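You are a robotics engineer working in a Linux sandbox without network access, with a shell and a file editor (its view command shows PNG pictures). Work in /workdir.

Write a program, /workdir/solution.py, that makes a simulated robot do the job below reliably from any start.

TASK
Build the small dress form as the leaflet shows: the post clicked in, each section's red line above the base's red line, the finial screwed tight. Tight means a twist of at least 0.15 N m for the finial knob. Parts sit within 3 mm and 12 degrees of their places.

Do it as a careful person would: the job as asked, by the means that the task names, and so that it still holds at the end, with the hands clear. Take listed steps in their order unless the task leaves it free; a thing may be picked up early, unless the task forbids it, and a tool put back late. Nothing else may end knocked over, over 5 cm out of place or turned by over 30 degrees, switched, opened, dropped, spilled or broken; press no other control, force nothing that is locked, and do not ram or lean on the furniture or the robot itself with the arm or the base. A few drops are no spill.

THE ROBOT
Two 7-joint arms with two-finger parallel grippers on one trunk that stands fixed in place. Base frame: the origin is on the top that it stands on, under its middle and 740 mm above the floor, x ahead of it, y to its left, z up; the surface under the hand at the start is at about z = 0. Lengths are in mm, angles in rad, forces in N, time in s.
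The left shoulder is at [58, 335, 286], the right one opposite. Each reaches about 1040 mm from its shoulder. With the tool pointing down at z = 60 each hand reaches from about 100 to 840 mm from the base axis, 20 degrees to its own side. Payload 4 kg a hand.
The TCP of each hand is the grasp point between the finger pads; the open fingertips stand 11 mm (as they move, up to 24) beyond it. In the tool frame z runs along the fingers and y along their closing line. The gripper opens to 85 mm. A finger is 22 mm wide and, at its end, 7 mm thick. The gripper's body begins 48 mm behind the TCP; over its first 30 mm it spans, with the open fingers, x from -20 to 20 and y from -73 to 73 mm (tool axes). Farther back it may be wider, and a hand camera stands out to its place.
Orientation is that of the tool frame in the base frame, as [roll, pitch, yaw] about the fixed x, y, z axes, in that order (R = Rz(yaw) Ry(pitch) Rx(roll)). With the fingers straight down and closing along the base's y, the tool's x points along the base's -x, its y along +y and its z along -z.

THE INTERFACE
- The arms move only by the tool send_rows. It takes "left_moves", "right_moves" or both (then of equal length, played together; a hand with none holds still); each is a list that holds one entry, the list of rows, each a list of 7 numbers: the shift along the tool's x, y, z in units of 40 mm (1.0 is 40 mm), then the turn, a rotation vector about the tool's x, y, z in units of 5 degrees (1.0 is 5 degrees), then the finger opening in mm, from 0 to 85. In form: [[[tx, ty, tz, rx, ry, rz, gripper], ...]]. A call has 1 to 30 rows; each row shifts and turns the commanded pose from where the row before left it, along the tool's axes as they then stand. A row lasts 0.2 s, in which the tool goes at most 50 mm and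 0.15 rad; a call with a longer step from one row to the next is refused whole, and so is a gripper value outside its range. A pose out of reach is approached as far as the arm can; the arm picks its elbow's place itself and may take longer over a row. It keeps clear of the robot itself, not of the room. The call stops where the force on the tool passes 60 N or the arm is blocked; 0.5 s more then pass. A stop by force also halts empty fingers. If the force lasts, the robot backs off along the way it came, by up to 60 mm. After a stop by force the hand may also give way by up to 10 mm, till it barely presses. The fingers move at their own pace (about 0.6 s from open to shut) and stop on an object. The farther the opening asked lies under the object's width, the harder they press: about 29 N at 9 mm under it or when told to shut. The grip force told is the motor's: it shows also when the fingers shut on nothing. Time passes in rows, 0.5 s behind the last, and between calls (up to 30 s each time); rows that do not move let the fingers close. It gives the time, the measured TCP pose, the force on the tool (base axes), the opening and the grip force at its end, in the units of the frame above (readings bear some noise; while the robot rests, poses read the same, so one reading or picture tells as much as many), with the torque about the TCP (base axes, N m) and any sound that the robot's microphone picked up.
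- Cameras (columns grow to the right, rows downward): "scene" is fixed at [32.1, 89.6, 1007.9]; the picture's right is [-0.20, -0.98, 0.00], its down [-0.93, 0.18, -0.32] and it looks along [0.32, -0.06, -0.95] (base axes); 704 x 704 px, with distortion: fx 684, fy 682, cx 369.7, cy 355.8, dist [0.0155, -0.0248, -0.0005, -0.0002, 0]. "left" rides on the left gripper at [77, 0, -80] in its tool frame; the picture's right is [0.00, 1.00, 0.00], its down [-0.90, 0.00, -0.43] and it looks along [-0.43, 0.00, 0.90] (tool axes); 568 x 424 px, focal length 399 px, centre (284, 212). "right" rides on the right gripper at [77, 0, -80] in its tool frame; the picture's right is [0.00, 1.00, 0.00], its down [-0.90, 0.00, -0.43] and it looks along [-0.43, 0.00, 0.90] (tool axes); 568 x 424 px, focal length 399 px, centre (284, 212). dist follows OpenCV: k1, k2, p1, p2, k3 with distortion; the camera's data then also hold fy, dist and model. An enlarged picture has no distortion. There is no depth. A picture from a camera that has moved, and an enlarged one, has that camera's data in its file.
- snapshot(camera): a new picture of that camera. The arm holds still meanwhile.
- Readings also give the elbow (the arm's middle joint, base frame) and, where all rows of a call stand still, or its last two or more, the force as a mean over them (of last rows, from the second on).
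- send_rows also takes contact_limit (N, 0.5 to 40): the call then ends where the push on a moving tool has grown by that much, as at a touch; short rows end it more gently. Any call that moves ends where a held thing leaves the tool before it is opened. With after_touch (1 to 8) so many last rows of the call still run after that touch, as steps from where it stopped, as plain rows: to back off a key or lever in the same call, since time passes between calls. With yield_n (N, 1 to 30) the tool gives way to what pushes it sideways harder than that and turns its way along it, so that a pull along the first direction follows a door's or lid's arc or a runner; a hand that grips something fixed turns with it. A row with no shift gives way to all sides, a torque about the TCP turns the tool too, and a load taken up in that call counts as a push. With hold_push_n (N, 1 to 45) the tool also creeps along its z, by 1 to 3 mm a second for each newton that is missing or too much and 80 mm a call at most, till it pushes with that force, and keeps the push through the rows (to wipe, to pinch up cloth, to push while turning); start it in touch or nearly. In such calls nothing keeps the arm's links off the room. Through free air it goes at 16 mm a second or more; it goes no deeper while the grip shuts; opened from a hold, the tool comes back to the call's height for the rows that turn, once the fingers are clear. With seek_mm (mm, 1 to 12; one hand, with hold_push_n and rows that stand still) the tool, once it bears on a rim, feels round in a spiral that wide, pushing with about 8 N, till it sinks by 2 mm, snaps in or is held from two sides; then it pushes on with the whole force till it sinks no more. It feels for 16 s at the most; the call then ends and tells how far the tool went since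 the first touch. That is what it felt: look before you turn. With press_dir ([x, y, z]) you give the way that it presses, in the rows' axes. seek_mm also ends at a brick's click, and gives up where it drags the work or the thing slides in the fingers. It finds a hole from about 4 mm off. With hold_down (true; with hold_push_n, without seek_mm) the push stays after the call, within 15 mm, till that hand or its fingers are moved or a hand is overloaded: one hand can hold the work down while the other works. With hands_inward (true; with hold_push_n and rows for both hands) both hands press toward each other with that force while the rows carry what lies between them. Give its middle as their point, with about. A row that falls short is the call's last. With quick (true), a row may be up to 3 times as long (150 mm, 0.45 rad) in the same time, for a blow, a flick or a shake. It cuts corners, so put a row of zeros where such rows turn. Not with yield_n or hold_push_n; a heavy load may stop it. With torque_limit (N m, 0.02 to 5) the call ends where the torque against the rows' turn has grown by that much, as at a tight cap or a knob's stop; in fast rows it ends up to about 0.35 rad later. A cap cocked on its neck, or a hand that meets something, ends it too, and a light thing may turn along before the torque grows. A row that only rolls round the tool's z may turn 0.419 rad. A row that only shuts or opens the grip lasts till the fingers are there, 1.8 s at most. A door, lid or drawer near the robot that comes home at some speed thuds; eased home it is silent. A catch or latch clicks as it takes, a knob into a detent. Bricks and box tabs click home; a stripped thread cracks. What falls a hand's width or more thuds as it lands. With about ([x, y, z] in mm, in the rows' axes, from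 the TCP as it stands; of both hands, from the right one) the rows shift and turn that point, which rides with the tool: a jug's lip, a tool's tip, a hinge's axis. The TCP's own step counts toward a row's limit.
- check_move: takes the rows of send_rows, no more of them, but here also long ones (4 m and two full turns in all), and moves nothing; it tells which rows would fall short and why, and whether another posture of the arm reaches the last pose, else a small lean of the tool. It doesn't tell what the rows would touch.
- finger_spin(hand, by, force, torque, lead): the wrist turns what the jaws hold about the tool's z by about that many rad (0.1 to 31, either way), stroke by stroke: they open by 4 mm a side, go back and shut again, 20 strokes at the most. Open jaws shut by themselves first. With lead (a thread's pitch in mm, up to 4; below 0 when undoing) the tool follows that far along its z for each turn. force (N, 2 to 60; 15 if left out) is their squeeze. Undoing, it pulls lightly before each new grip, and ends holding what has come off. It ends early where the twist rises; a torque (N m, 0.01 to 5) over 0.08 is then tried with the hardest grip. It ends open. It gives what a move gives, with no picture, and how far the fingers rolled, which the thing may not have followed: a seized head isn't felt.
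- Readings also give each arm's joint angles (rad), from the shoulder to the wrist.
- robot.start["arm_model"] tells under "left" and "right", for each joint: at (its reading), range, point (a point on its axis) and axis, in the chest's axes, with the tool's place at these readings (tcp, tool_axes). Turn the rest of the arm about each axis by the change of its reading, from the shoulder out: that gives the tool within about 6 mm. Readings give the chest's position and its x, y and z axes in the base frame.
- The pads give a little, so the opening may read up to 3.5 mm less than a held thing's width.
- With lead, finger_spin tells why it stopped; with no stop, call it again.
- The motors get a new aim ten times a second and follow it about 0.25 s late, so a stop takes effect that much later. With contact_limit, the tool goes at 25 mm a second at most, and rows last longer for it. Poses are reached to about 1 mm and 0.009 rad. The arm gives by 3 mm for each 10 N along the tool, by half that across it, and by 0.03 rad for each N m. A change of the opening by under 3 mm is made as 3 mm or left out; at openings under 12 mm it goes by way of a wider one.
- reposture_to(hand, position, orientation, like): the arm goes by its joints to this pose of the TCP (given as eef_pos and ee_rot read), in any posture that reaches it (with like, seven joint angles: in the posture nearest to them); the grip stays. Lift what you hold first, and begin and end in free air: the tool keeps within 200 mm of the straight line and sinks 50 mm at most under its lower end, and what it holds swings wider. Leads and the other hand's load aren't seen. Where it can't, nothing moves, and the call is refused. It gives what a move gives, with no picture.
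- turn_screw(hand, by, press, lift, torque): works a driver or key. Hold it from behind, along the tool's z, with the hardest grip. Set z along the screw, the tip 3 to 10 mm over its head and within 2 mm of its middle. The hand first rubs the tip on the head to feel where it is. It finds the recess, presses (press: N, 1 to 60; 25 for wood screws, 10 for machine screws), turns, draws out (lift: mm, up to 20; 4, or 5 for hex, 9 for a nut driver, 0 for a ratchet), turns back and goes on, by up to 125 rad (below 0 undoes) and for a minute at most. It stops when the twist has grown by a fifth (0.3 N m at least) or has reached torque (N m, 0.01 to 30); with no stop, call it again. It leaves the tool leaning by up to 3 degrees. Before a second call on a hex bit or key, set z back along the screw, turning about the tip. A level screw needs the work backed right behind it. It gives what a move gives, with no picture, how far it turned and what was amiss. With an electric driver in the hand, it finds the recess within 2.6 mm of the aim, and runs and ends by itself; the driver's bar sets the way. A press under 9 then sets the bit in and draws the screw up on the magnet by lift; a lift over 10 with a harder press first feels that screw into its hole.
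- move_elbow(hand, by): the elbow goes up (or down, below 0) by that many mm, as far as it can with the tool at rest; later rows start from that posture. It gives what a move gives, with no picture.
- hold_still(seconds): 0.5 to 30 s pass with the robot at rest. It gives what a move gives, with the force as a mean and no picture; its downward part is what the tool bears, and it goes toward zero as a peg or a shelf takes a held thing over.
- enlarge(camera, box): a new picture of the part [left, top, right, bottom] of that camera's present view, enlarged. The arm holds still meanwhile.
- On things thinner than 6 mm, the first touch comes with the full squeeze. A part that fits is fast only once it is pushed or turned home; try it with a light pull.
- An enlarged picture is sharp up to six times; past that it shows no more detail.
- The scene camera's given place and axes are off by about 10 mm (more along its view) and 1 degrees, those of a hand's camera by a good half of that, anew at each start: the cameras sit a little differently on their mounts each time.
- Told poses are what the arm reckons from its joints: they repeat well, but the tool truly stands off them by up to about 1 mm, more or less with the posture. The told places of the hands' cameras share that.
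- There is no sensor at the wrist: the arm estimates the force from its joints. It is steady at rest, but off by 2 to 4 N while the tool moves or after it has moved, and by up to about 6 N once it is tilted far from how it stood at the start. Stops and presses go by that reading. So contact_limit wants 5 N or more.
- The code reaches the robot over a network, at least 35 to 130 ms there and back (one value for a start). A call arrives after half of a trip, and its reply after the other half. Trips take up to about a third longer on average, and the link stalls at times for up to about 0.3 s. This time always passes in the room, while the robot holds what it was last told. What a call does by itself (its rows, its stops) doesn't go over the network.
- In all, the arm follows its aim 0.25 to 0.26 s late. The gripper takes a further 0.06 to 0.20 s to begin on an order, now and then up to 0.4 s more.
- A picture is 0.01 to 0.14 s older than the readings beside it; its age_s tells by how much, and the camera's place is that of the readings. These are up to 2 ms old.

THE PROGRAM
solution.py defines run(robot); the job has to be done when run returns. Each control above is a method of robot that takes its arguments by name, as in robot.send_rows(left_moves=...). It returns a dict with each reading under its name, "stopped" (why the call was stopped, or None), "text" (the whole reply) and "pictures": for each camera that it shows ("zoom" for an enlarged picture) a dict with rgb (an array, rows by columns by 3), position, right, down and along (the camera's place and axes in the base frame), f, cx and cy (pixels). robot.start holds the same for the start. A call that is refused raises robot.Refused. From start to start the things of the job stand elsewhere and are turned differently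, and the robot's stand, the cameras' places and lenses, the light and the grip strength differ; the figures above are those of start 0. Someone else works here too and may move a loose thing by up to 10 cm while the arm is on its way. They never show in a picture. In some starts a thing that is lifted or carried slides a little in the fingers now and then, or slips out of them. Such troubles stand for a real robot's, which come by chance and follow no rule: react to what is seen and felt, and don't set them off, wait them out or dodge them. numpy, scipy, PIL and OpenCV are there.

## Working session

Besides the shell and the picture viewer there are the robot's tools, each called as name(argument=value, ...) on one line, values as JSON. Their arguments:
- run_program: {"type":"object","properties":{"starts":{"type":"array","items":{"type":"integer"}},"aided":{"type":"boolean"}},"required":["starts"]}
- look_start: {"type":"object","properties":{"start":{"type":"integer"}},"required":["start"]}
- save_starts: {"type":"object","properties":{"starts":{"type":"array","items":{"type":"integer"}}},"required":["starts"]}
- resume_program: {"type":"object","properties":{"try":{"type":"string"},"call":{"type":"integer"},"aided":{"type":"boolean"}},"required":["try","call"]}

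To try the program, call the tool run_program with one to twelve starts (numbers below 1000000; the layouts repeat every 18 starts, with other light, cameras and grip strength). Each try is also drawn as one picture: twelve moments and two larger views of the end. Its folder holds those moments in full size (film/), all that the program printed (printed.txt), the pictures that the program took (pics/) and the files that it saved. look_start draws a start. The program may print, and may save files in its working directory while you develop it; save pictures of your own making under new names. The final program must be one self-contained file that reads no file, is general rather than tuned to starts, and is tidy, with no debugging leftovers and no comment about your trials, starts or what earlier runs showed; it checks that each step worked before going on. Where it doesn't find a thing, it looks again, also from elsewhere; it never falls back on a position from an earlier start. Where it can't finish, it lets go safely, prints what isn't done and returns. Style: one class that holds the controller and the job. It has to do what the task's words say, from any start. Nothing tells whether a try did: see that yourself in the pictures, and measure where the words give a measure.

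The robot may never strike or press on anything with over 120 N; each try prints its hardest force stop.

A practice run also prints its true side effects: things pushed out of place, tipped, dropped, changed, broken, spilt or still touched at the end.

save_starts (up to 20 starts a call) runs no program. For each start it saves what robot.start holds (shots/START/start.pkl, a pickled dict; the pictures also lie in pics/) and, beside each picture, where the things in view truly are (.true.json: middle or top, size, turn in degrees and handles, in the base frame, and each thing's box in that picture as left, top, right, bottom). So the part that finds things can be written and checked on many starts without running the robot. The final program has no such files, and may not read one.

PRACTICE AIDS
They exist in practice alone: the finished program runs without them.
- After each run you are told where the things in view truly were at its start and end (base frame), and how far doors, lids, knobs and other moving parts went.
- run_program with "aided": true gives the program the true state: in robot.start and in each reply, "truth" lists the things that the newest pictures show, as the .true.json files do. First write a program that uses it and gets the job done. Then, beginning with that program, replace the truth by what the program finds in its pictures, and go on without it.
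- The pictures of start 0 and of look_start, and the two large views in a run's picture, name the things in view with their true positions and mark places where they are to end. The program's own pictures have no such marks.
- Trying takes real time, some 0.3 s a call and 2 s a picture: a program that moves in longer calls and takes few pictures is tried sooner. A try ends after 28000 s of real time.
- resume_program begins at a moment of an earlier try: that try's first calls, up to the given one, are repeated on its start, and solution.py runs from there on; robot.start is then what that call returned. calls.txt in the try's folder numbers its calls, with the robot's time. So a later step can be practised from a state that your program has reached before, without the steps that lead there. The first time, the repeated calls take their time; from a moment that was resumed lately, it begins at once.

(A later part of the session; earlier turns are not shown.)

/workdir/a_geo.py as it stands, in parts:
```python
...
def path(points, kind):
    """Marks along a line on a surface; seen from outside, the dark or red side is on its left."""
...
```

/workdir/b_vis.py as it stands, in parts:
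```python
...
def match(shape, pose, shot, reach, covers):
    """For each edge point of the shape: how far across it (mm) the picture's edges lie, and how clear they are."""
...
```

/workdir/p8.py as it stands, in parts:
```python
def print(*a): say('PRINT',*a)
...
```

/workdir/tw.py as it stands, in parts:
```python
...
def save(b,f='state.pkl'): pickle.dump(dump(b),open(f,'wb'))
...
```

run_program(starts=[105,106,107,153,196,198,199,200,201,203,205,206])

```text
start 105: the program ran to its end; ended at 1592 s after 679 calls; force stops 0; side effects: none; picture: runs/078_start105/film.png
truly, at the start (base frame, mm): dress form base middle [342.0, -41.0, 14.0], turned -89.0 degrees; hip section middle [175.0, 272.0, 29.0], turned 133.0 degrees; waist section middle [400.0, 167.0, 32.0], turned 79.0 degrees; bust section middle [168.0, 161.0, 26.0], turned -17.0 degrees; shoulder section middle [373.0, 314.0, 33.0], turned 141.0 degrees; neck disc middle [206.0, -159.0, 14.0], turned 171.0 degrees; form post middle [320.0, -301.0, 27.0], turned -5.0 degrees; finial knob middle [200.0, -361.0, 22.0], turned -37.0 degrees; dress form leaflet middle [558.0, -51.0, 133.0], turned -93.0 degrees; torso parts board middle [300.0, 222.0, 5.0], turned -90.0 degrees; post parts board middle [275.0, -296.0, 14.0], turned -95.0 degrees; blue sample shorts middle [299.0, 493.0, 31.0], its own corners (two of the hem, then the upper outer ends) [[258.0, 453.0, 1.0], [385.0, 481.0, 2.0], [349.0, 530.0, 2.0], [214.0, 540.0, 1.0]], the middle of its top edge [303.0, 601.0, 4.0], 23% lying open
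truly, at the end (base frame, mm): dress form base middle [342.0, -41.0, 14.0], turned -89.0 degrees; hip section middle [343.0, -41.0, 77.0], turned -89.0 degrees; waist section middle [341.0, -41.0, 122.0], turned -90.0 degrees; bust section middle [339.0, -41.0, 165.0], turned -90.0 degrees; shoulder section middle [342.0, -42.0, 210.0], turned -89.0 degrees; neck disc middle [342.0, -42.0, 239.0], turned -144.0 degrees; form post middle [342.0, -41.0, 132.0], turned 89.0 degrees; finial knob middle [342.0, -41.0, 261.0], turned -8.0 degrees; blue sample shorts middle [299.0, 493.0, 31.0], its own corners (two of the hem, then the upper outer ends) [[258.0, 453.0, 1.0], [385.0, 481.0, 2.0], [349.0, 530.0, 2.0], [214.0, 540.0, 1.0]], the middle of its top edge [303.0, 601.0, 4.0], 23% lying open
shoulder: it is no longer where it was; trying again
The dress form is built.

start 106: the program ran to its end; ended at 1492 s after 618 calls; force stops 0; side effects: none; picture: runs/078_start106/film.png
truly, at the start (base frame, mm): dress form base middle [366.0, -93.0, 14.0], turned -6.0 degrees; hip section middle [208.0, 254.0, 29.0], turned 48.0 degrees; waist section middle [376.0, 157.0, 32.0], turned -52.0 degrees; bust section middle [247.0, 100.0, 30.0], turned 40.0 degrees; shoulder section middle [433.0, 287.0, 33.0], turned 27.0 degrees; neck disc middle [253.0, -321.0, 14.0], turned 48.0 degrees; form post middle [385.0, -358.0, 27.0], turned 3.0 degrees; finial knob middle [435.0, -356.0, 22.0], turned -99.0 degrees; dress form leaflet middle [605.0, -121.0, 133.0], turned -93.0 degrees; post parts board middle [340.0, -360.0, 14.0], turned -87.0 degrees; torso parts board middle [328.0, 160.0, 5.0], turned -92.0 degrees; blue sample shorts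 middle [349.0, 443.0, 31.0], its own corners (two of the hem, then the upper outer ends) [[308.0, 403.0, 1.0], [435.0, 431.0, 2.0], [400.0, 480.0, 2.0], [264.0, 490.0, 1.0]], the middle of its top edge [353.0, 551.0, 4.0], 23% lying open
truly, at the end (base frame, mm): dress form base middle [367.0, -93.0, 14.0], turned -6.0 degrees; hip section middle [367.0, -91.0, 77.0], turned -7.0 degrees; waist section middle [366.0, -93.0, 122.0], turned -7.0 degrees; bust section middle [366.0, -95.0, 165.0], turned -9.0 degrees; shoulder section middle [367.0, -93.0, 210.0], turned -7.0 degrees; neck disc middle [367.0, -93.0, 239.0], turned 52.0 degrees; finial knob middle [367.0, -93.0, 261.0], turned 138.0 degrees; blue sample shorts middle [349.0, 443.0, 31.0], its own corners (two of the hem, then the upper outer ends) [[308.0, 403.0, 1.0], [435.0, 431.0, 2.0], [400.0, 480.0, 2.0], [264.0, 490.0, 1.0]], the middle of its top edge [353.0, 551.0, 4.0], 23% lying open; post parts board middle [342.0, -359.0, 14.0], turned -87.0 degrees
The dress form is built.

start 107: the program ran to its end; ended at 1825 s after 781 calls; force stops 0; side effects: none; picture: runs/078_start107/film.png
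truly, at the start (base frame, mm): dress form base middle [279.0, -25.0, 14.0], turned -91.0 degrees; hip section middle [248.0, 335.0, 32.0], turned -119.0 degrees; waist section middle [358.0, 153.0, 32.0], turned -113.0 degrees; bust section middle [172.0, 184.0, 26.0], turned -50.0 degrees; shoulder section middle [396.0, 292.0, 33.0], turned -92.0 degrees; neck disc middle [262.0, -292.0, 14.0], turned -16.0 degrees; form post middle [341.0, -288.0, 27.0], turned -1.0 degrees; finial knob middle [274.0, -400.0, 22.0], turned 21.0 degrees; torso parts board middle [314.0, 229.0, 5.0], turned -98.0 degrees; dress form leaflet middle [559.0, -56.0, 133.0], turned -90.0 degrees; blue sample shorts middle [300.0, 493.0, 31.0], its own corners (two of the hem, then the upper outer ends) [[258.0, 453.0, 1.0], [385.0, 481.0, 2.0], [350.0, 530.0, 2.0], [214.0, 540.0, 1.0]], the middle of its top edge [303.0, 601.0, 4.0], 23% lying open; post parts board middle [296.0, -287.0, 14.0], turned -91.0 degrees
truly, at the end (base frame, mm): hip section middle [280.0, -25.0, 77.0], turned -92.0 degrees; waist section middle [278.0, -24.0, 122.0], turned -91.0 degrees; bust section middle [276.0, -24.0, 165.0], turned -92.0 degrees; shoulder section middle [279.0, -25.0, 210.0], turned -93.0 degrees; neck disc middle [279.0, -25.0, 239.0], turned 19.0 degrees; finial knob middle [279.0, -25.0, 261.0], turned -153.0 degrees; blue sample shorts middle [300.0, 493.0, 31.0], its own corners (two of the hem, then the upper outer ends) [[258.0, 453.0, 1.0], [385.0, 481.0, 2.0], [350.0, 530.0, 2.0], [214.0, 540.0, 1.0]], the middle of its top edge [303.0, 601.0, 4.0], 23% lying open
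post: the way on is barred; trying again
finial: it slipped out of the fingers; trying again
The dress form is built.

start 153: the program ran to its end; ended at 1455 s after 611 calls; force stops 0; side effects: none; picture: runs/078_start153/film.png
truly, at the start (base frame, mm): dress form base middle [317.0, -36.0, 14.0], turned 66.0 degrees; hip section middle [298.0, 323.0, 32.0], turned 49.0 degrees; waist section middle [455.0, 166.0, 32.0], turned -75.0 degrees; bust section middle [259.0, 199.0, 29.0], turned 172.0 degrees; shoulder section middle [516.0, 298.0, 29.0], turned 83.0 degrees; neck disc middle [284.0, -214.0, 14.0], turned -65.0 degrees; form post middle [425.0, -297.0, 27.0], turned 1.0 degrees; finial knob middle [349.0, -391.0, 22.0], turned 94.0 degrees; torso parts board middle [380.0, 218.0, 5.0], turned -94.0 degrees; dress form leaflet middle [612.0, -40.0, 133.0], turned -90.0 degrees; post parts board middle [380.0, -298.0, 14.0], turned -89.0 degrees; blue sample shorts middle [350.0, 493.0, 31.0], its own corners (two of the hem, then the upper outer ends) [[308.0, 453.0, 1.0], [435.0, 481.0, 2.0], [400.0, 530.0, 2.0], [264.0, 540.0, 1.0]], the middle of its top edge [353.0, 601.0, 4.0], 23% lying open
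truly, at the end (base frame, mm): dress form base middle [317.0, -36.0, 14.0], turned 66.0 degrees; hip section middle [316.0, -36.0, 77.0], turned 64.0 degrees; waist section middle [317.0, -36.0, 122.0], turned 66.0 degrees; bust section middle [319.0, -37.0, 165.0], turned 65.0 degrees; shoulder section middle [318.0, -36.0, 210.0], turned 64.0 degrees; neck disc middle [318.0, -36.0, 239.0], turned -75.0 degrees; form post middle [317.0, -36.0, 132.0], turned -116.0 degrees; finial knob middle [317.0, -36.0, 261.0], turned 34.0 degrees; blue sample shorts middle [350.0, 493.0, 31.0], its own corners (two of the hem, then the upper outer ends) [[308.0, 453.0, 1.0], [435.0, 481.0, 2.0], [400.0, 530.0, 2.0], [264.0, 540.0, 1.0]], the middle of its top edge [353.0, 601.0, 4.0], 23% lying open
finial: it is no longer where it was; trying again
The dress form is built.

start 196: the program ran to its end; ended at 1565 s after 642 calls; force stops 0; side effects: none; picture: runs/078_start196/film.png
truly, at the start (base frame, mm): dress form base middle [366.0, -93.0, 14.0], turned -6.0 degrees; hip section middle [208.0, 254.0, 29.0], turned 48.0 degrees; waist section middle [376.0, 157.0, 32.0], turned -52.0 degrees; bust section middle [247.0, 100.0, 30.0], turned 40.0 degrees; shoulder section middle [433.0, 287.0, 33.0], turned 27.0 degrees; form post middle [385.0, -358.0, 27.0], turned 3.0 degrees; finial knob middle [435.0, -356.0, 22.0], turned -99.0 degrees; dress form leaflet middle [605.0, -121.0, 133.0], turned -93.0 degrees; post parts board middle [340.0, -360.0, 14.0], turned -87.0 degrees; torso parts board middle [328.0, 160.0, 5.0], turned -92.0 degrees; blue sample shorts middle [349.0, 443.0, 31.0], its own corners (two of the hem,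 then the upper outer ends) [[308.0, 403.0, 1.0], [435.0, 431.0, 2.0], [400.0, 480.0, 2.0], [264.0, 490.0, 1.0]], the middle of its top edge [353.0, 551.0, 4.0], 23% lying open
truly, at the end (base frame, mm): dress form base middle [366.0, -93.0, 14.0], turned -6.0 degrees; hip section middle [366.0, -92.0, 77.0], turned -8.0 degrees; waist section middle [366.0, -92.0, 122.0], turned -6.0 degrees; bust section middle [365.0, -95.0, 165.0], turned -7.0 degrees; shoulder section middle [366.0, -94.0, 210.0], turned -8.0 degrees; neck disc middle [366.0, -93.0, 239.0], turned 123.0 degrees; form post middle [366.0, -93.0, 132.0], turned 172.0 degrees; finial knob middle [366.0, -93.0, 261.0], turned -117.0 degrees; blue sample shorts middle [349.0, 443.0, 31.0], its own corners (two of the hem, then the upper outer ends) [[308.0, 403.0, 1.0], [435.0, 431.0, 2.0], [400.0, 480.0, 2.0], [264.0, 490.0, 1.0]], the middle of its top edge [353.0, 551.0, 4.0], 23% lying open; post parts board middle [340.0, -360.0, 14.0], turned -87.0 degrees
The dress form is built.

start 198: the program ran to its end; ended at 1498 s after 622 calls; force stops 0; side effects: none; picture: runs/078_start198/film.png
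truly, at the start (base frame, mm): dress form base middle [397.0, 10.0, 14.0], turned 89.0 degrees; hip section middle [248.0, 357.0, 31.0], turned 27.0 degrees; waist section middle [417.0, 219.0, 32.0], turned -106.0 degrees; bust section middle [292.0, 233.0, 30.0], turned 61.0 degrees; shoulder section middle [490.0, 341.0, 30.0], turned 113.0 degrees; neck disc middle [276.0, -205.0, 14.0], turned 70.0 degrees; form post middle [407.0, -278.0, 27.0], turned -1.0 degrees; finial knob middle [332.0, -269.0, 22.0], turned 151.0 degrees; dress form leaflet middle [608.0, -21.0, 133.0], turned -87.0 degrees; torso parts board middle [363.0, 288.0, 5.0], turned -91.0 degrees; post parts board middle [362.0, -277.0, 14.0], turned -91.0 degrees; blue sample shorts middle [350.0, 543.0, 31.0], its own corners (two of the hem, then the upper outer ends) [[308.0, 503.0, 1.0], [435.0, 531.0, 2.0], [400.0, 580.0, 2.0], [264.0, 590.0, 1.0]], the middle of its top edge [353.0, 651.0, 4.0], 23% lying open
truly, at the end (base frame, mm): dress form base middle [397.0, 10.0, 14.0], turned 89.0 degrees; hip section middle [396.0, 10.0, 77.0], turned 87.0 degrees; waist section middle [397.0, 9.0, 122.0], turned 88.0 degrees; bust section middle [399.0, 10.0, 165.0], turned 88.0 degrees; shoulder section middle [397.0, 9.0, 210.0], turned 88.0 degrees; neck disc middle [397.0, 10.0, 239.0], turned -178.0 degrees; form post middle [397.0, 10.0, 132.0], turned 86.0 degrees; finial knob middle [397.0, 10.0, 261.0], turned 98.0 degrees; blue sample shorts middle [350.0, 543.0, 31.0], its own corners (two of the hem, then the upper outer ends) [[308.0, 503.0, 1.0], [435.0, 531.0, 2.0], [400.0, 580.0, 2.0], [264.0, 590.0, 1.0]], the middle of its top edge [353.0, 651.0, 4.0], 23% lying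 open
bust: it is no longer where it was; trying again
The dress form is built.

start 199: the program ran to its end; ended at 1387 s after 546 calls; force stops 0; side effects: none; picture: runs/078_start199/film.png
truly, at the start (base frame, mm): dress form base middle [320.0, -50.0, 14.0], turned -94.0 degrees; waist section middle [453.0, 209.0, 23.0], turned -98.0 degrees; bust section middle [191.0, 141.0, 30.0], turned -112.0 degrees; shoulder section middle [393.0, 322.0, 30.0], turned 122.0 degrees; neck disc middle [304.0, -376.0, 14.0], turned -88.0 degrees; form post middle [360.0, -335.0, 27.0], turned 0.0 degrees; finial knob middle [240.0, -379.0, 22.0], turned 68.0 degrees; dress form leaflet middle [542.0, -107.0, 133.0], turned -91.0 degrees; torso parts board middle [276.0, 195.0, 5.0], turned -85.0 degrees; blue sample shorts middle [299.0, 493.0, 31.0], its own corners (two of the hem, then the upper outer ends) [[258.0, 453.0, 1.0], [385.0, 481.0, 2.0], [349.0, 530.0, 2.0], [214.0, 540.0, 1.0]], the middle of its top edge [303.0, 601.0, 4.0], 23% lying open; post parts board middle [315.0, -335.0, 14.0], turned -90.0 degrees
truly, at the end (base frame, mm): dress form base middle [320.0, -50.0, 14.0], turned -94.0 degrees; hip section middle [322.0, -51.0, 77.0], turned -96.0 degrees; waist section middle [321.0, -49.0, 122.0], turned -97.0 degrees; bust section middle [318.0, -49.0, 165.0], turned -97.0 degrees; shoulder section middle [321.0, -50.0, 210.0], turned -97.0 degrees; neck disc middle [320.0, -50.0, 239.0], turned -98.0 degrees; form post middle [320.0, -50.0, 132.0], turned 83.0 degrees; finial knob middle [320.0, -50.0, 261.0], turned -119.0 degrees; blue sample shorts middle [299.0, 493.0, 31.0], its own corners (two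 of the hem, then the upper outer ends) [[258.0, 453.0, 1.0], [385.0, 481.0, 2.0], [349.0, 530.0, 2.0], [214.0, 540.0, 1.0]], the middle of its top edge [303.0, 601.0, 4.0], 23% lying open
The dress form is built.

start 200: the program ran to its end; ended at 1358 s after 561 calls; force stops 0; side effects: none; picture: runs/078_start200/film.png
truly, at the start (base frame, mm): dress form base middle [392.0, -39.0, 14.0], turned 100.0 degrees; hip section middle [232.0, 346.0, 32.0], turned 146.0 degrees; waist section middle [444.0, 200.0, 32.0], turned 62.0 degrees; bust section middle [242.0, 214.0, 30.0], turned -137.0 degrees; shoulder section middle [417.0, 325.0, 33.0], turned -112.0 degrees; neck disc middle [309.0, -418.0, 14.0], turned 29.0 degrees; form post middle [403.0, -295.0, 27.0], turned 6.0 degrees; finial knob middle [272.0, -297.0, 22.0], turned -18.0 degrees; torso parts board middle [344.0, 221.0, 5.0], turned -86.0 degrees; dress form leaflet middle [618.0, -54.0, 133.0], turned -89.0 degrees; blue sample shorts middle [349.0, 493.0, 31.0], its own corners (two of the hem, then the upper outer ends) [[308.0, 453.0, 1.0], [435.0, 481.0, 2.0], [399.0, 530.0, 2.0], [264.0, 540.0, 1.0]], the middle of its top edge [353.0, 601.0, 4.0], 23% lying open; post parts board middle [358.0, -300.0, 14.0], turned -84.0 degrees
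truly, at the end (base frame, mm): dress form base middle [392.0, -39.0, 14.0], turned 100.0 degrees; hip section middle [390.0, -38.0, 77.0], turned 97.0 degrees; waist section middle [392.0, -39.0, 122.0], turned 98.0 degrees; bust section middle [394.0, -38.0, 165.0], turned 96.0 degrees; shoulder section middle [392.0, -39.0, 210.0], turned 96.0 degrees; neck disc middle [392.0, -39.0, 239.0], turned -3.0 degrees; finial knob middle [392.0, -39.0, 261.0], turned -125.0 degrees; blue sample shorts middle [349.0, 493.0, 31.0], its own corners (two of the hem, then the upper outer ends) [[308.0, 453.0, 1.0], [435.0, 481.0, 2.0], [399.0, 530.0, 2.0], [264.0, 540.0, 1.0]], the middle of its top edge [353.0, 601.0, 4.0], 23% lying open
The dress form is built.

start 201: the program ran to its end; ended at 1757 s after 741 calls; force stops 0; side effects: none; picture: runs/078_start201/film.png
truly, at the start (base frame, mm): dress form base middle [221.0, -95.0, 14.0], turned 166.0 degrees; hip section middle [214.0, 281.0, 32.0], turned -2.0 degrees; waist section middle [316.0, 118.0, 32.0], turned -99.0 degrees; bust section middle [201.0, 90.0, 30.0], turned -25.0 degrees; shoulder section middle [351.0, 247.0, 33.0], turned 17.0 degrees; neck disc middle [212.0, -306.0, 14.0], turned 145.0 degrees; form post middle [275.0, -344.0, 27.0], turned 1.0 degrees; finial knob middle [171.0, -444.0, 22.0], turned 145.0 degrees; dress form leaflet middle [484.0, -108.0, 133.0], turned -88.0 degrees; torso parts board middle [252.0, 160.0, 5.0], turned -90.0 degrees; post parts board middle [230.0, -345.0, 14.0], turned -89.0 degrees
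truly, at the end (base frame, mm): dress form base middle [221.0, -95.0, 14.0], turned 166.0 degrees; hip section middle [220.0, -96.0, 77.0], turned 160.0 degrees; waist section middle [221.0, -95.0, 122.0], turned 162.0 degrees; bust section middle [222.0, -93.0, 165.0], turned 166.0 degrees; shoulder section middle [221.0, -95.0, 210.0], turned 166.0 degrees; neck disc middle [221.0, -95.0, 239.0], turned 137.0 degrees; finial knob middle [221.0, -95.0, 261.0], turned 40.0 degrees; blue sample shorts middle [249.0, 443.0, 31.0], its own corners (two of the hem, then the upper outer ends) [[208.0, 403.0, 1.0], [335.0, 431.0, 2.0], [300.0, 480.0, 2.0], [164.0, 490.0, 1.0]], the middle of its top edge [253.0, 551.0, 4.0], 23% lying open; post parts board middle [230.0, -345.0, 14.0], turned -89.0 degrees
The dress form is built.

start 203: the program ran to its end; ended at 2306 s after 989 calls; force stops 0; side effects: none; picture: runs/078_start203/film.png
truly, at the start (base frame, mm): dress form base middle [198.0, -42.0, 14.0], turned -164.0 degrees; hip section middle [228.0, 337.0, 32.0], turned 61.0 degrees; waist section middle [289.0, 147.0, 32.0], turned -50.0 degrees; bust section middle [182.0, 150.0, 30.0], turned 75.0 degrees; shoulder section middle [376.0, 286.0, 31.0], turned -153.0 degrees; neck disc middle [171.0, -382.0, 11.0], turned 93.0 degrees; form post middle [328.0, -333.0, 27.0], turned -6.0 degrees; finial knob middle [198.0, -320.0, 22.0], turned 26.0 degrees; dress form leaflet middle [518.0, -33.0, 133.0], turned -90.0 degrees; torso parts board middle [252.0, 210.0, 5.0], turned -90.0 degrees; post parts board middle [283.0, -329.0, 14.0], turned -96.0 degrees
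truly, at the end (base frame, mm): dress form base middle [198.0, -42.0, 14.0], turned -164.0 degrees; hip section middle [199.0, -43.0, 77.0], turned -165.0 degrees; waist section middle [198.0, -42.0, 122.0], turned -167.0 degrees; bust section middle [198.0, -39.0, 165.0], turned -167.0 degrees; shoulder section middle [198.0, -42.0, 210.0], turned -166.0 degrees; neck disc middle [199.0, -42.0, 239.0], turned 136.0 degrees; finial knob middle [198.0, -42.0, 261.0], turned 52.0 degrees; blue sample shorts middle [249.0, 493.0, 31.0], its own corners (two of the hem, then the upper outer ends) [[208.0, 453.0, 1.0], [335.0, 481.0, 2.0], [299.0, 530.0, 2.0], [164.0, 540.0, 1.0]], the middle of its top edge [253.0, 601.0, 4.0], 23% lying open; post parts board middle [283.0, -329.0, 14.0], turned -96.0 degrees
shoulder: it slipped out of the fingers; trying again
finial: it slipped out of the fingers; trying again
finial: it slipped out of the fingers; trying again
The dress form is built.

start 205: the program ran to its end; ended at 1534 s after 662 calls; force stops 0; side effects: none; picture: runs/078_start205/film.png
truly, at the start (base frame, mm): dress form base middle [319.0, 8.0, 14.0], turned -97.0 degrees; hip section middle [333.0, 249.0, 32.0], turned 84.0 degrees; waist section middle [426.0, 203.0, 29.0], turned 98.0 degrees; bust section middle [166.0, 201.0, 26.0], turned -19.0 degrees; shoulder section middle [340.0, 358.0, 33.0], turned 97.0 degrees; neck disc middle [299.0, -209.0, 14.0], turned -74.0 degrees; form post middle [347.0, -240.0, 27.0], turned 0.0 degrees; finial knob middle [149.0, -182.0, 13.0], turned 113.0 degrees; dress form leaflet middle [562.0, 10.0, 133.0], turned -90.0 degrees; blue sample shorts middle [299.0, 543.0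, 31.0], its own corners (two of the hem, then the upper outer ends) [[258.0, 503.0, 1.0], [385.0, 531.0, 2.0], [349.0, 580.0, 2.0], [214.0, 590.0, 1.0]], the middle of its top edge [303.0, 651.0, 4.0], 23% lying open; torso parts board middle [302.0, 260.0, 5.0], turned -90.0 degrees; post parts board middle [302.0, -240.0, 14.0], turned -90.0 degrees
truly, at the end (base frame, mm): dress form base middle [319.0, 8.0, 14.0], turned -97.0 degrees; hip section middle [320.0, 7.0, 77.0], turned -100.0 degrees; waist section middle [319.0, 8.0, 122.0], turned -101.0 degrees; bust section middle [316.0, 9.0, 165.0], turned -100.0 degrees; shoulder section middle [319.0, 8.0, 210.0], turned -100.0 degrees; neck disc middle [319.0, 8.0, 239.0], turned -77.0 degrees; form post middle [319.0, 8.0, 132.0], turned 80.0 degrees; finial knob middle [319.0, 8.0, 261.0], turned 122.0 degrees; blue sample shorts middle [299.0, 543.0, 31.0], its own corners (two of the hem, then the upper outer ends) [[258.0, 503.0, 1.0], [385.0, 531.0, 2.0], [349.0, 580.0, 2.0], [214.0, 590.0, 1.0]], the middle of its top edge [303.0, 651.0, 4.0], 23% lying open
bust: it is no longer where it was; trying again
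The dress form is built.

start 206: the program ran to its end; ended at 1584 s after 655 calls; force stops 0; side effects: none; picture: runs/078_start206/film.png
truly, at the start (base frame, mm): dress form base middle [215.0, 55.0, 14.0], turned 165.0 degrees; hip section middle [187.0, 439.0, 32.0], turned -38.0 degrees; waist section middle [332.0, 260.0, 32.0], turned 20.0 degrees; bust section middle [200.0, 262.0, 30.0], turned -28.0 degrees; shoulder section middle [410.0, 388.0, 24.0], turned 141.0 degrees; neck disc middle [218.0, -160.0, 14.0], turned -104.0 degrees; form post middle [297.0, -190.0, 27.0], turned 0.0 degrees; finial knob middle [158.0, -173.0, 22.0], turned -118.0 degrees; dress form leaflet middle [514.0, 76.0, 133.0], turned -89.0 degrees; post parts board middle [252.0, -190.0, 14.0], turned -90.0 degrees; blue sample shorts middle [249.0, 593.0, 31.0], its own corners (two of the hem, then the upper outer ends) [[208.0, 553.0, 1.0], [335.0, 581.0, 2.0], [299.0, 630.0, 2.0], [164.0, 640.0, 1.0]], the middle of its top edge [253.0, 701.0, 4.0], 23% lying open; torso parts board middle [256.0, 329.0, 5.0], turned -93.0 degrees
truly, at the end (base frame, mm): dress form base middle [215.0, 55.0, 14.0], turned 165.0 degrees; hip section middle [215.0, 53.0, 77.0], turned 164.0 degrees; waist section middle [215.0, 55.0, 122.0], turned 163.0 degrees; bust section middle [216.0, 57.0, 165.0], turned 163.0 degrees; shoulder section middle [215.0, 55.0, 210.0], turned 163.0 degrees; neck disc middle [216.0, 55.0, 239.0], turned -20.0 degrees; finial knob middle [215.0, 55.0, 261.0], turned 143.0 degrees; blue sample shorts middle [249.0, 593.0, 31.0], its own corners (two of the hem, then the upper outer ends) [[208.0, 553.0, 1.0], [335.0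, 581.0, 2.0], [299.0, 630.0, 2.0], [164.0, 640.0, 1.0]], the middle of its top edge [253.0, 701.0, 4.0], 23% lying open; torso parts board middle [256.0, 329.0, 5.0], turned -93.0 degrees
finial: it slipped out of the fingers; trying again
finial: it is no longer where it was; trying again
The dress form is built.
```

View /workdir/runs/078_start203/film.png

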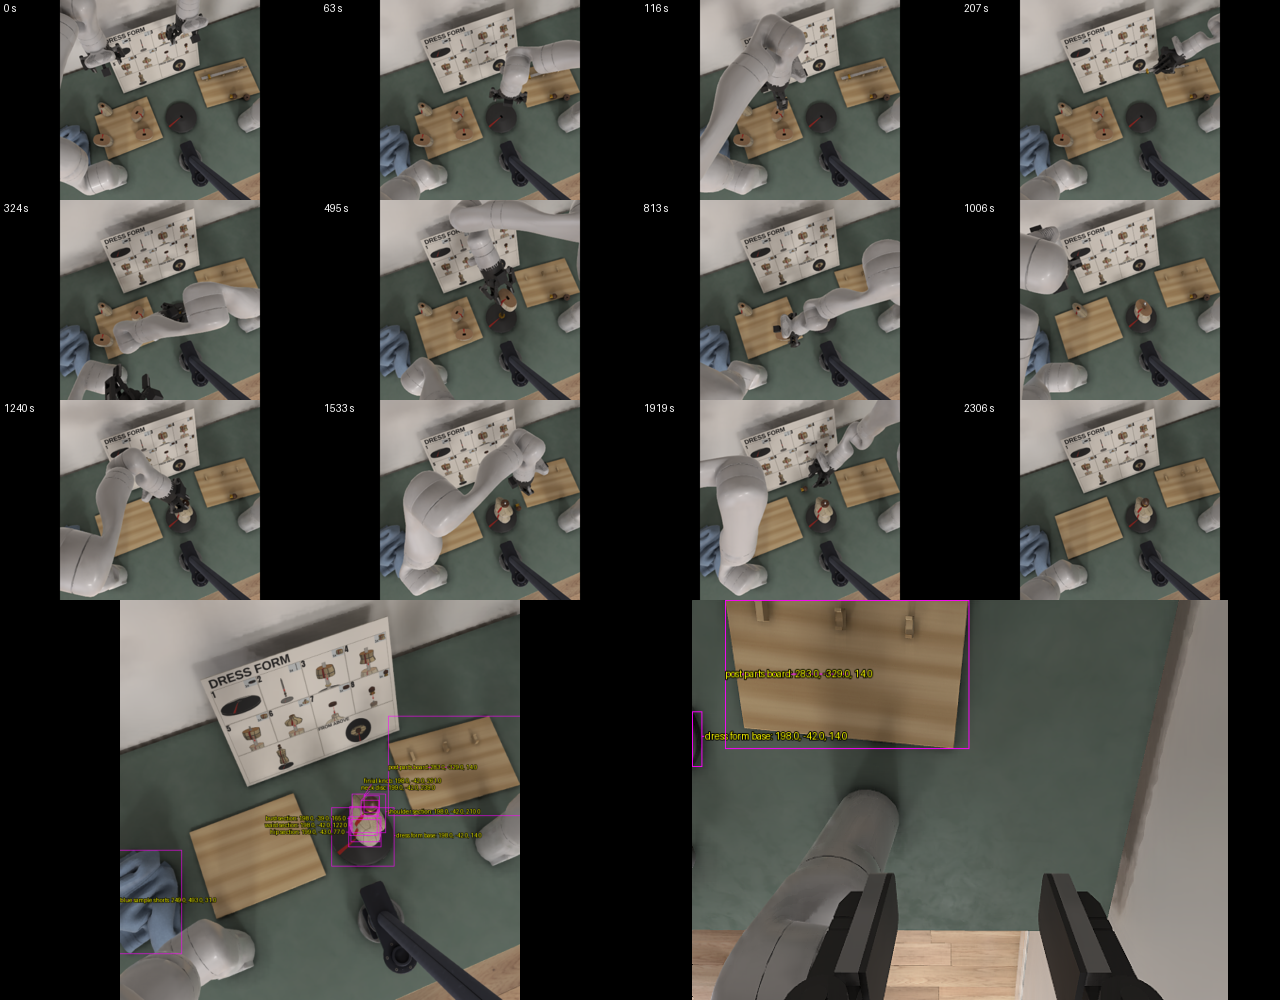

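View /workdir/runs/078_start107/film.png

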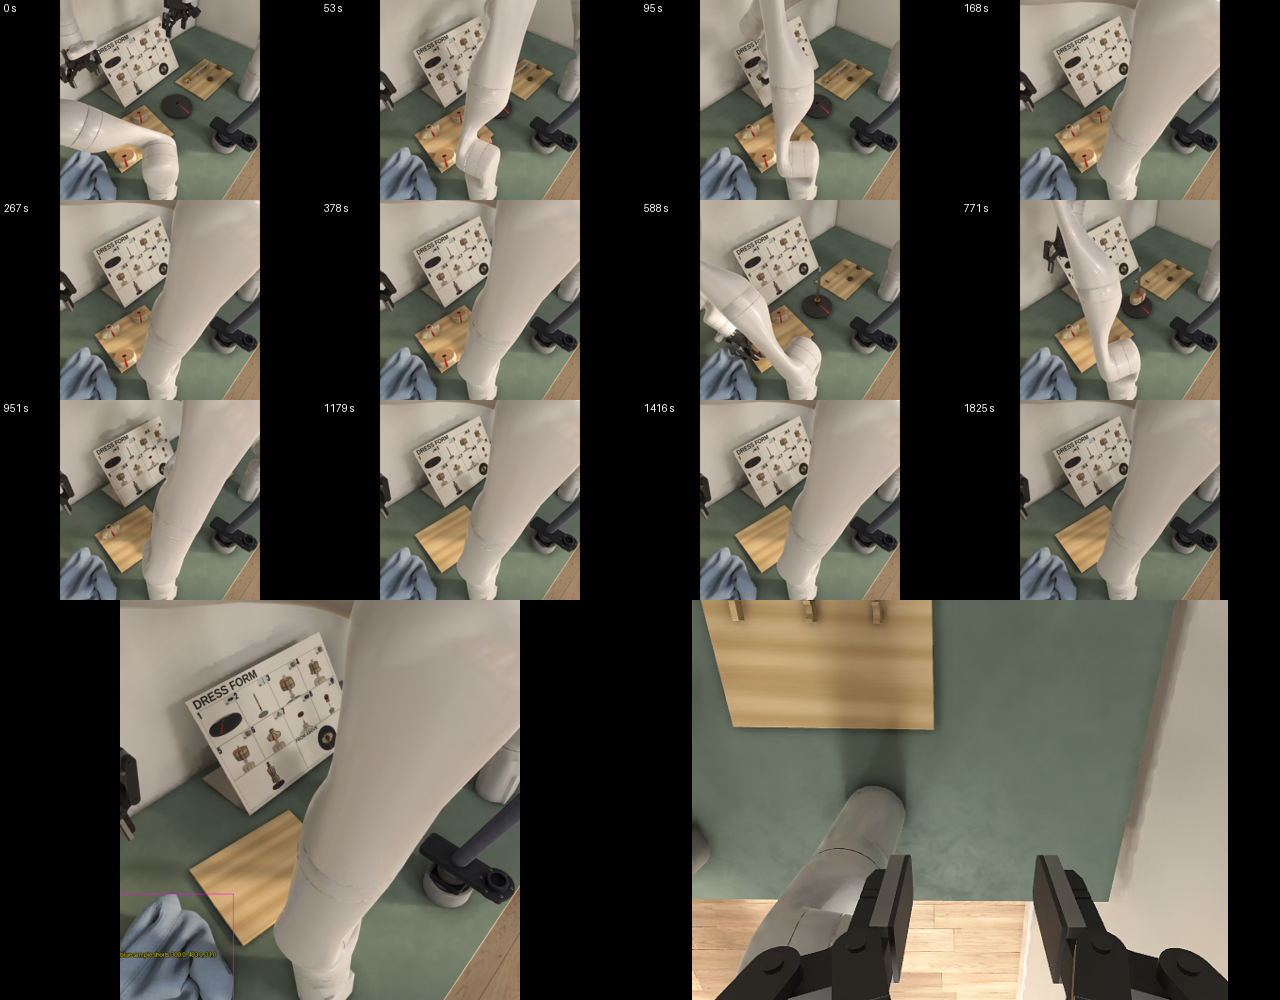

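```bash
cd /workdir && md5sum solution.py && for d in runs/078_*; do echo "$d: $(cat $d/printed.txt | tr '\n' '|')"; done; ls runs/078_start203; tail -12 runs/078_start203/calls.txt | cut -c1-260
```

```text
1b9db3f363f30590959ecb7a38dbf9d5  solution.py
runs/078_start105: shoulder: it is no longer where it was; trying again|The dress form is built.|
runs/078_start106: The dress form is built.|
runs/078_start107: post: the way on is barred; trying again|finial: it slipped out of the fingers; trying again|The dress form is built.|
runs/078_start153: finial: it is no longer where it was; trying again|The dress form is built.|
runs/078_start196: The dress form is built.|
runs/078_start198: bust: it is no longer where it was; trying again|The dress form is built.|
runs/078_start199: The dress form is built.|
runs/078_start200: The dress form is built.|
runs/078_start201: The dress form is built.|
runs/078_start203: shoulder: it slipped out of the fingers; trying again|finial: it slipped out of the fingers; trying again|finial: it slipped out of the fingers; trying again|The dress form is built.|
runs/078_start205: bust: it is no longer where it was; trying again|The dress form is built.|
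runs/078_start206: finial: it slipped out of the fingers; trying again|finial: it is no longer where it was; trying again|The dress form is built.|
calls.txt
film
film.png
pics
printed.txt
solution.py
971 2279.2 s finger_spin
972 2280.2 s send_rows
973 2281.9 s send_rows
974 2284.5 s reposture_to
975 2286.7 s reposture_to
976 2290.9 s reposture_to
977 2291.0 s enlarge
978 2295.3 s reposture_to
979 2298.8 s reposture_to
980 2298.9 s enlarge
981 2303.4 s reposture_to
982 2306.3 s reposture_to
```

```bash
cd /workdir && python3 - <<'E'
import glob,os,re
from PIL import Image
ims=[]
for s in [105,106,107,153,196,198,199,200,201,203,205,206]:
    fs=sorted(glob.glob(f'runs/078_start{s}/pics/*.png'),key=lambda f:int(re.match(r'\d+',os.path.basename(f)).group()))
    print(s,[os.path.basename(f) for f in fs[-3:]])
    ims.append(Image.open(fs[-1]).convert('RGB'))
W,H=400,300
sheet=Image.new('RGB',(W*4,H*3))
for i,m in enumerate(ims):
    m=m.copy(); m.thumbnail((W,H)); sheet.paste(m,((i%4)*W,(i//4)*H))
sheet.save('last078.png')
E
```

```text
105 ['723_zoom.png', '736_zoom.png', '739_zoom.png']
106 ['659_zoom.png', '671_zoom.png', '674_zoom.png']
107 ['819_zoom.png', '839_zoom.png', '842_zoom.png']
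153 ['644_zoom.png', '664_zoom.png', '667_zoom.png']
196 ['676_zoom.png', '695_zoom.png', '699_zoom.png']
198 ['656_zoom.png', '677_zoom.png', '680_zoom.png']
199 ['578_zoom.png', '598_zoom.png', '601_zoom.png']
200 ['593_zoom.png', '613_zoom.png', '616_zoom.png']
201 ['785_zoom.png', '798_zoom.png', '801_zoom.png']
203 ['1028_zoom.png', '1052_zoom.png', '1055_zoom.png']
205 ['697_zoom.png', '717_zoom.png', '720_zoom.png']
206 ['690_zoom.png', '712_zoom.png', '715_zoom.png']
```

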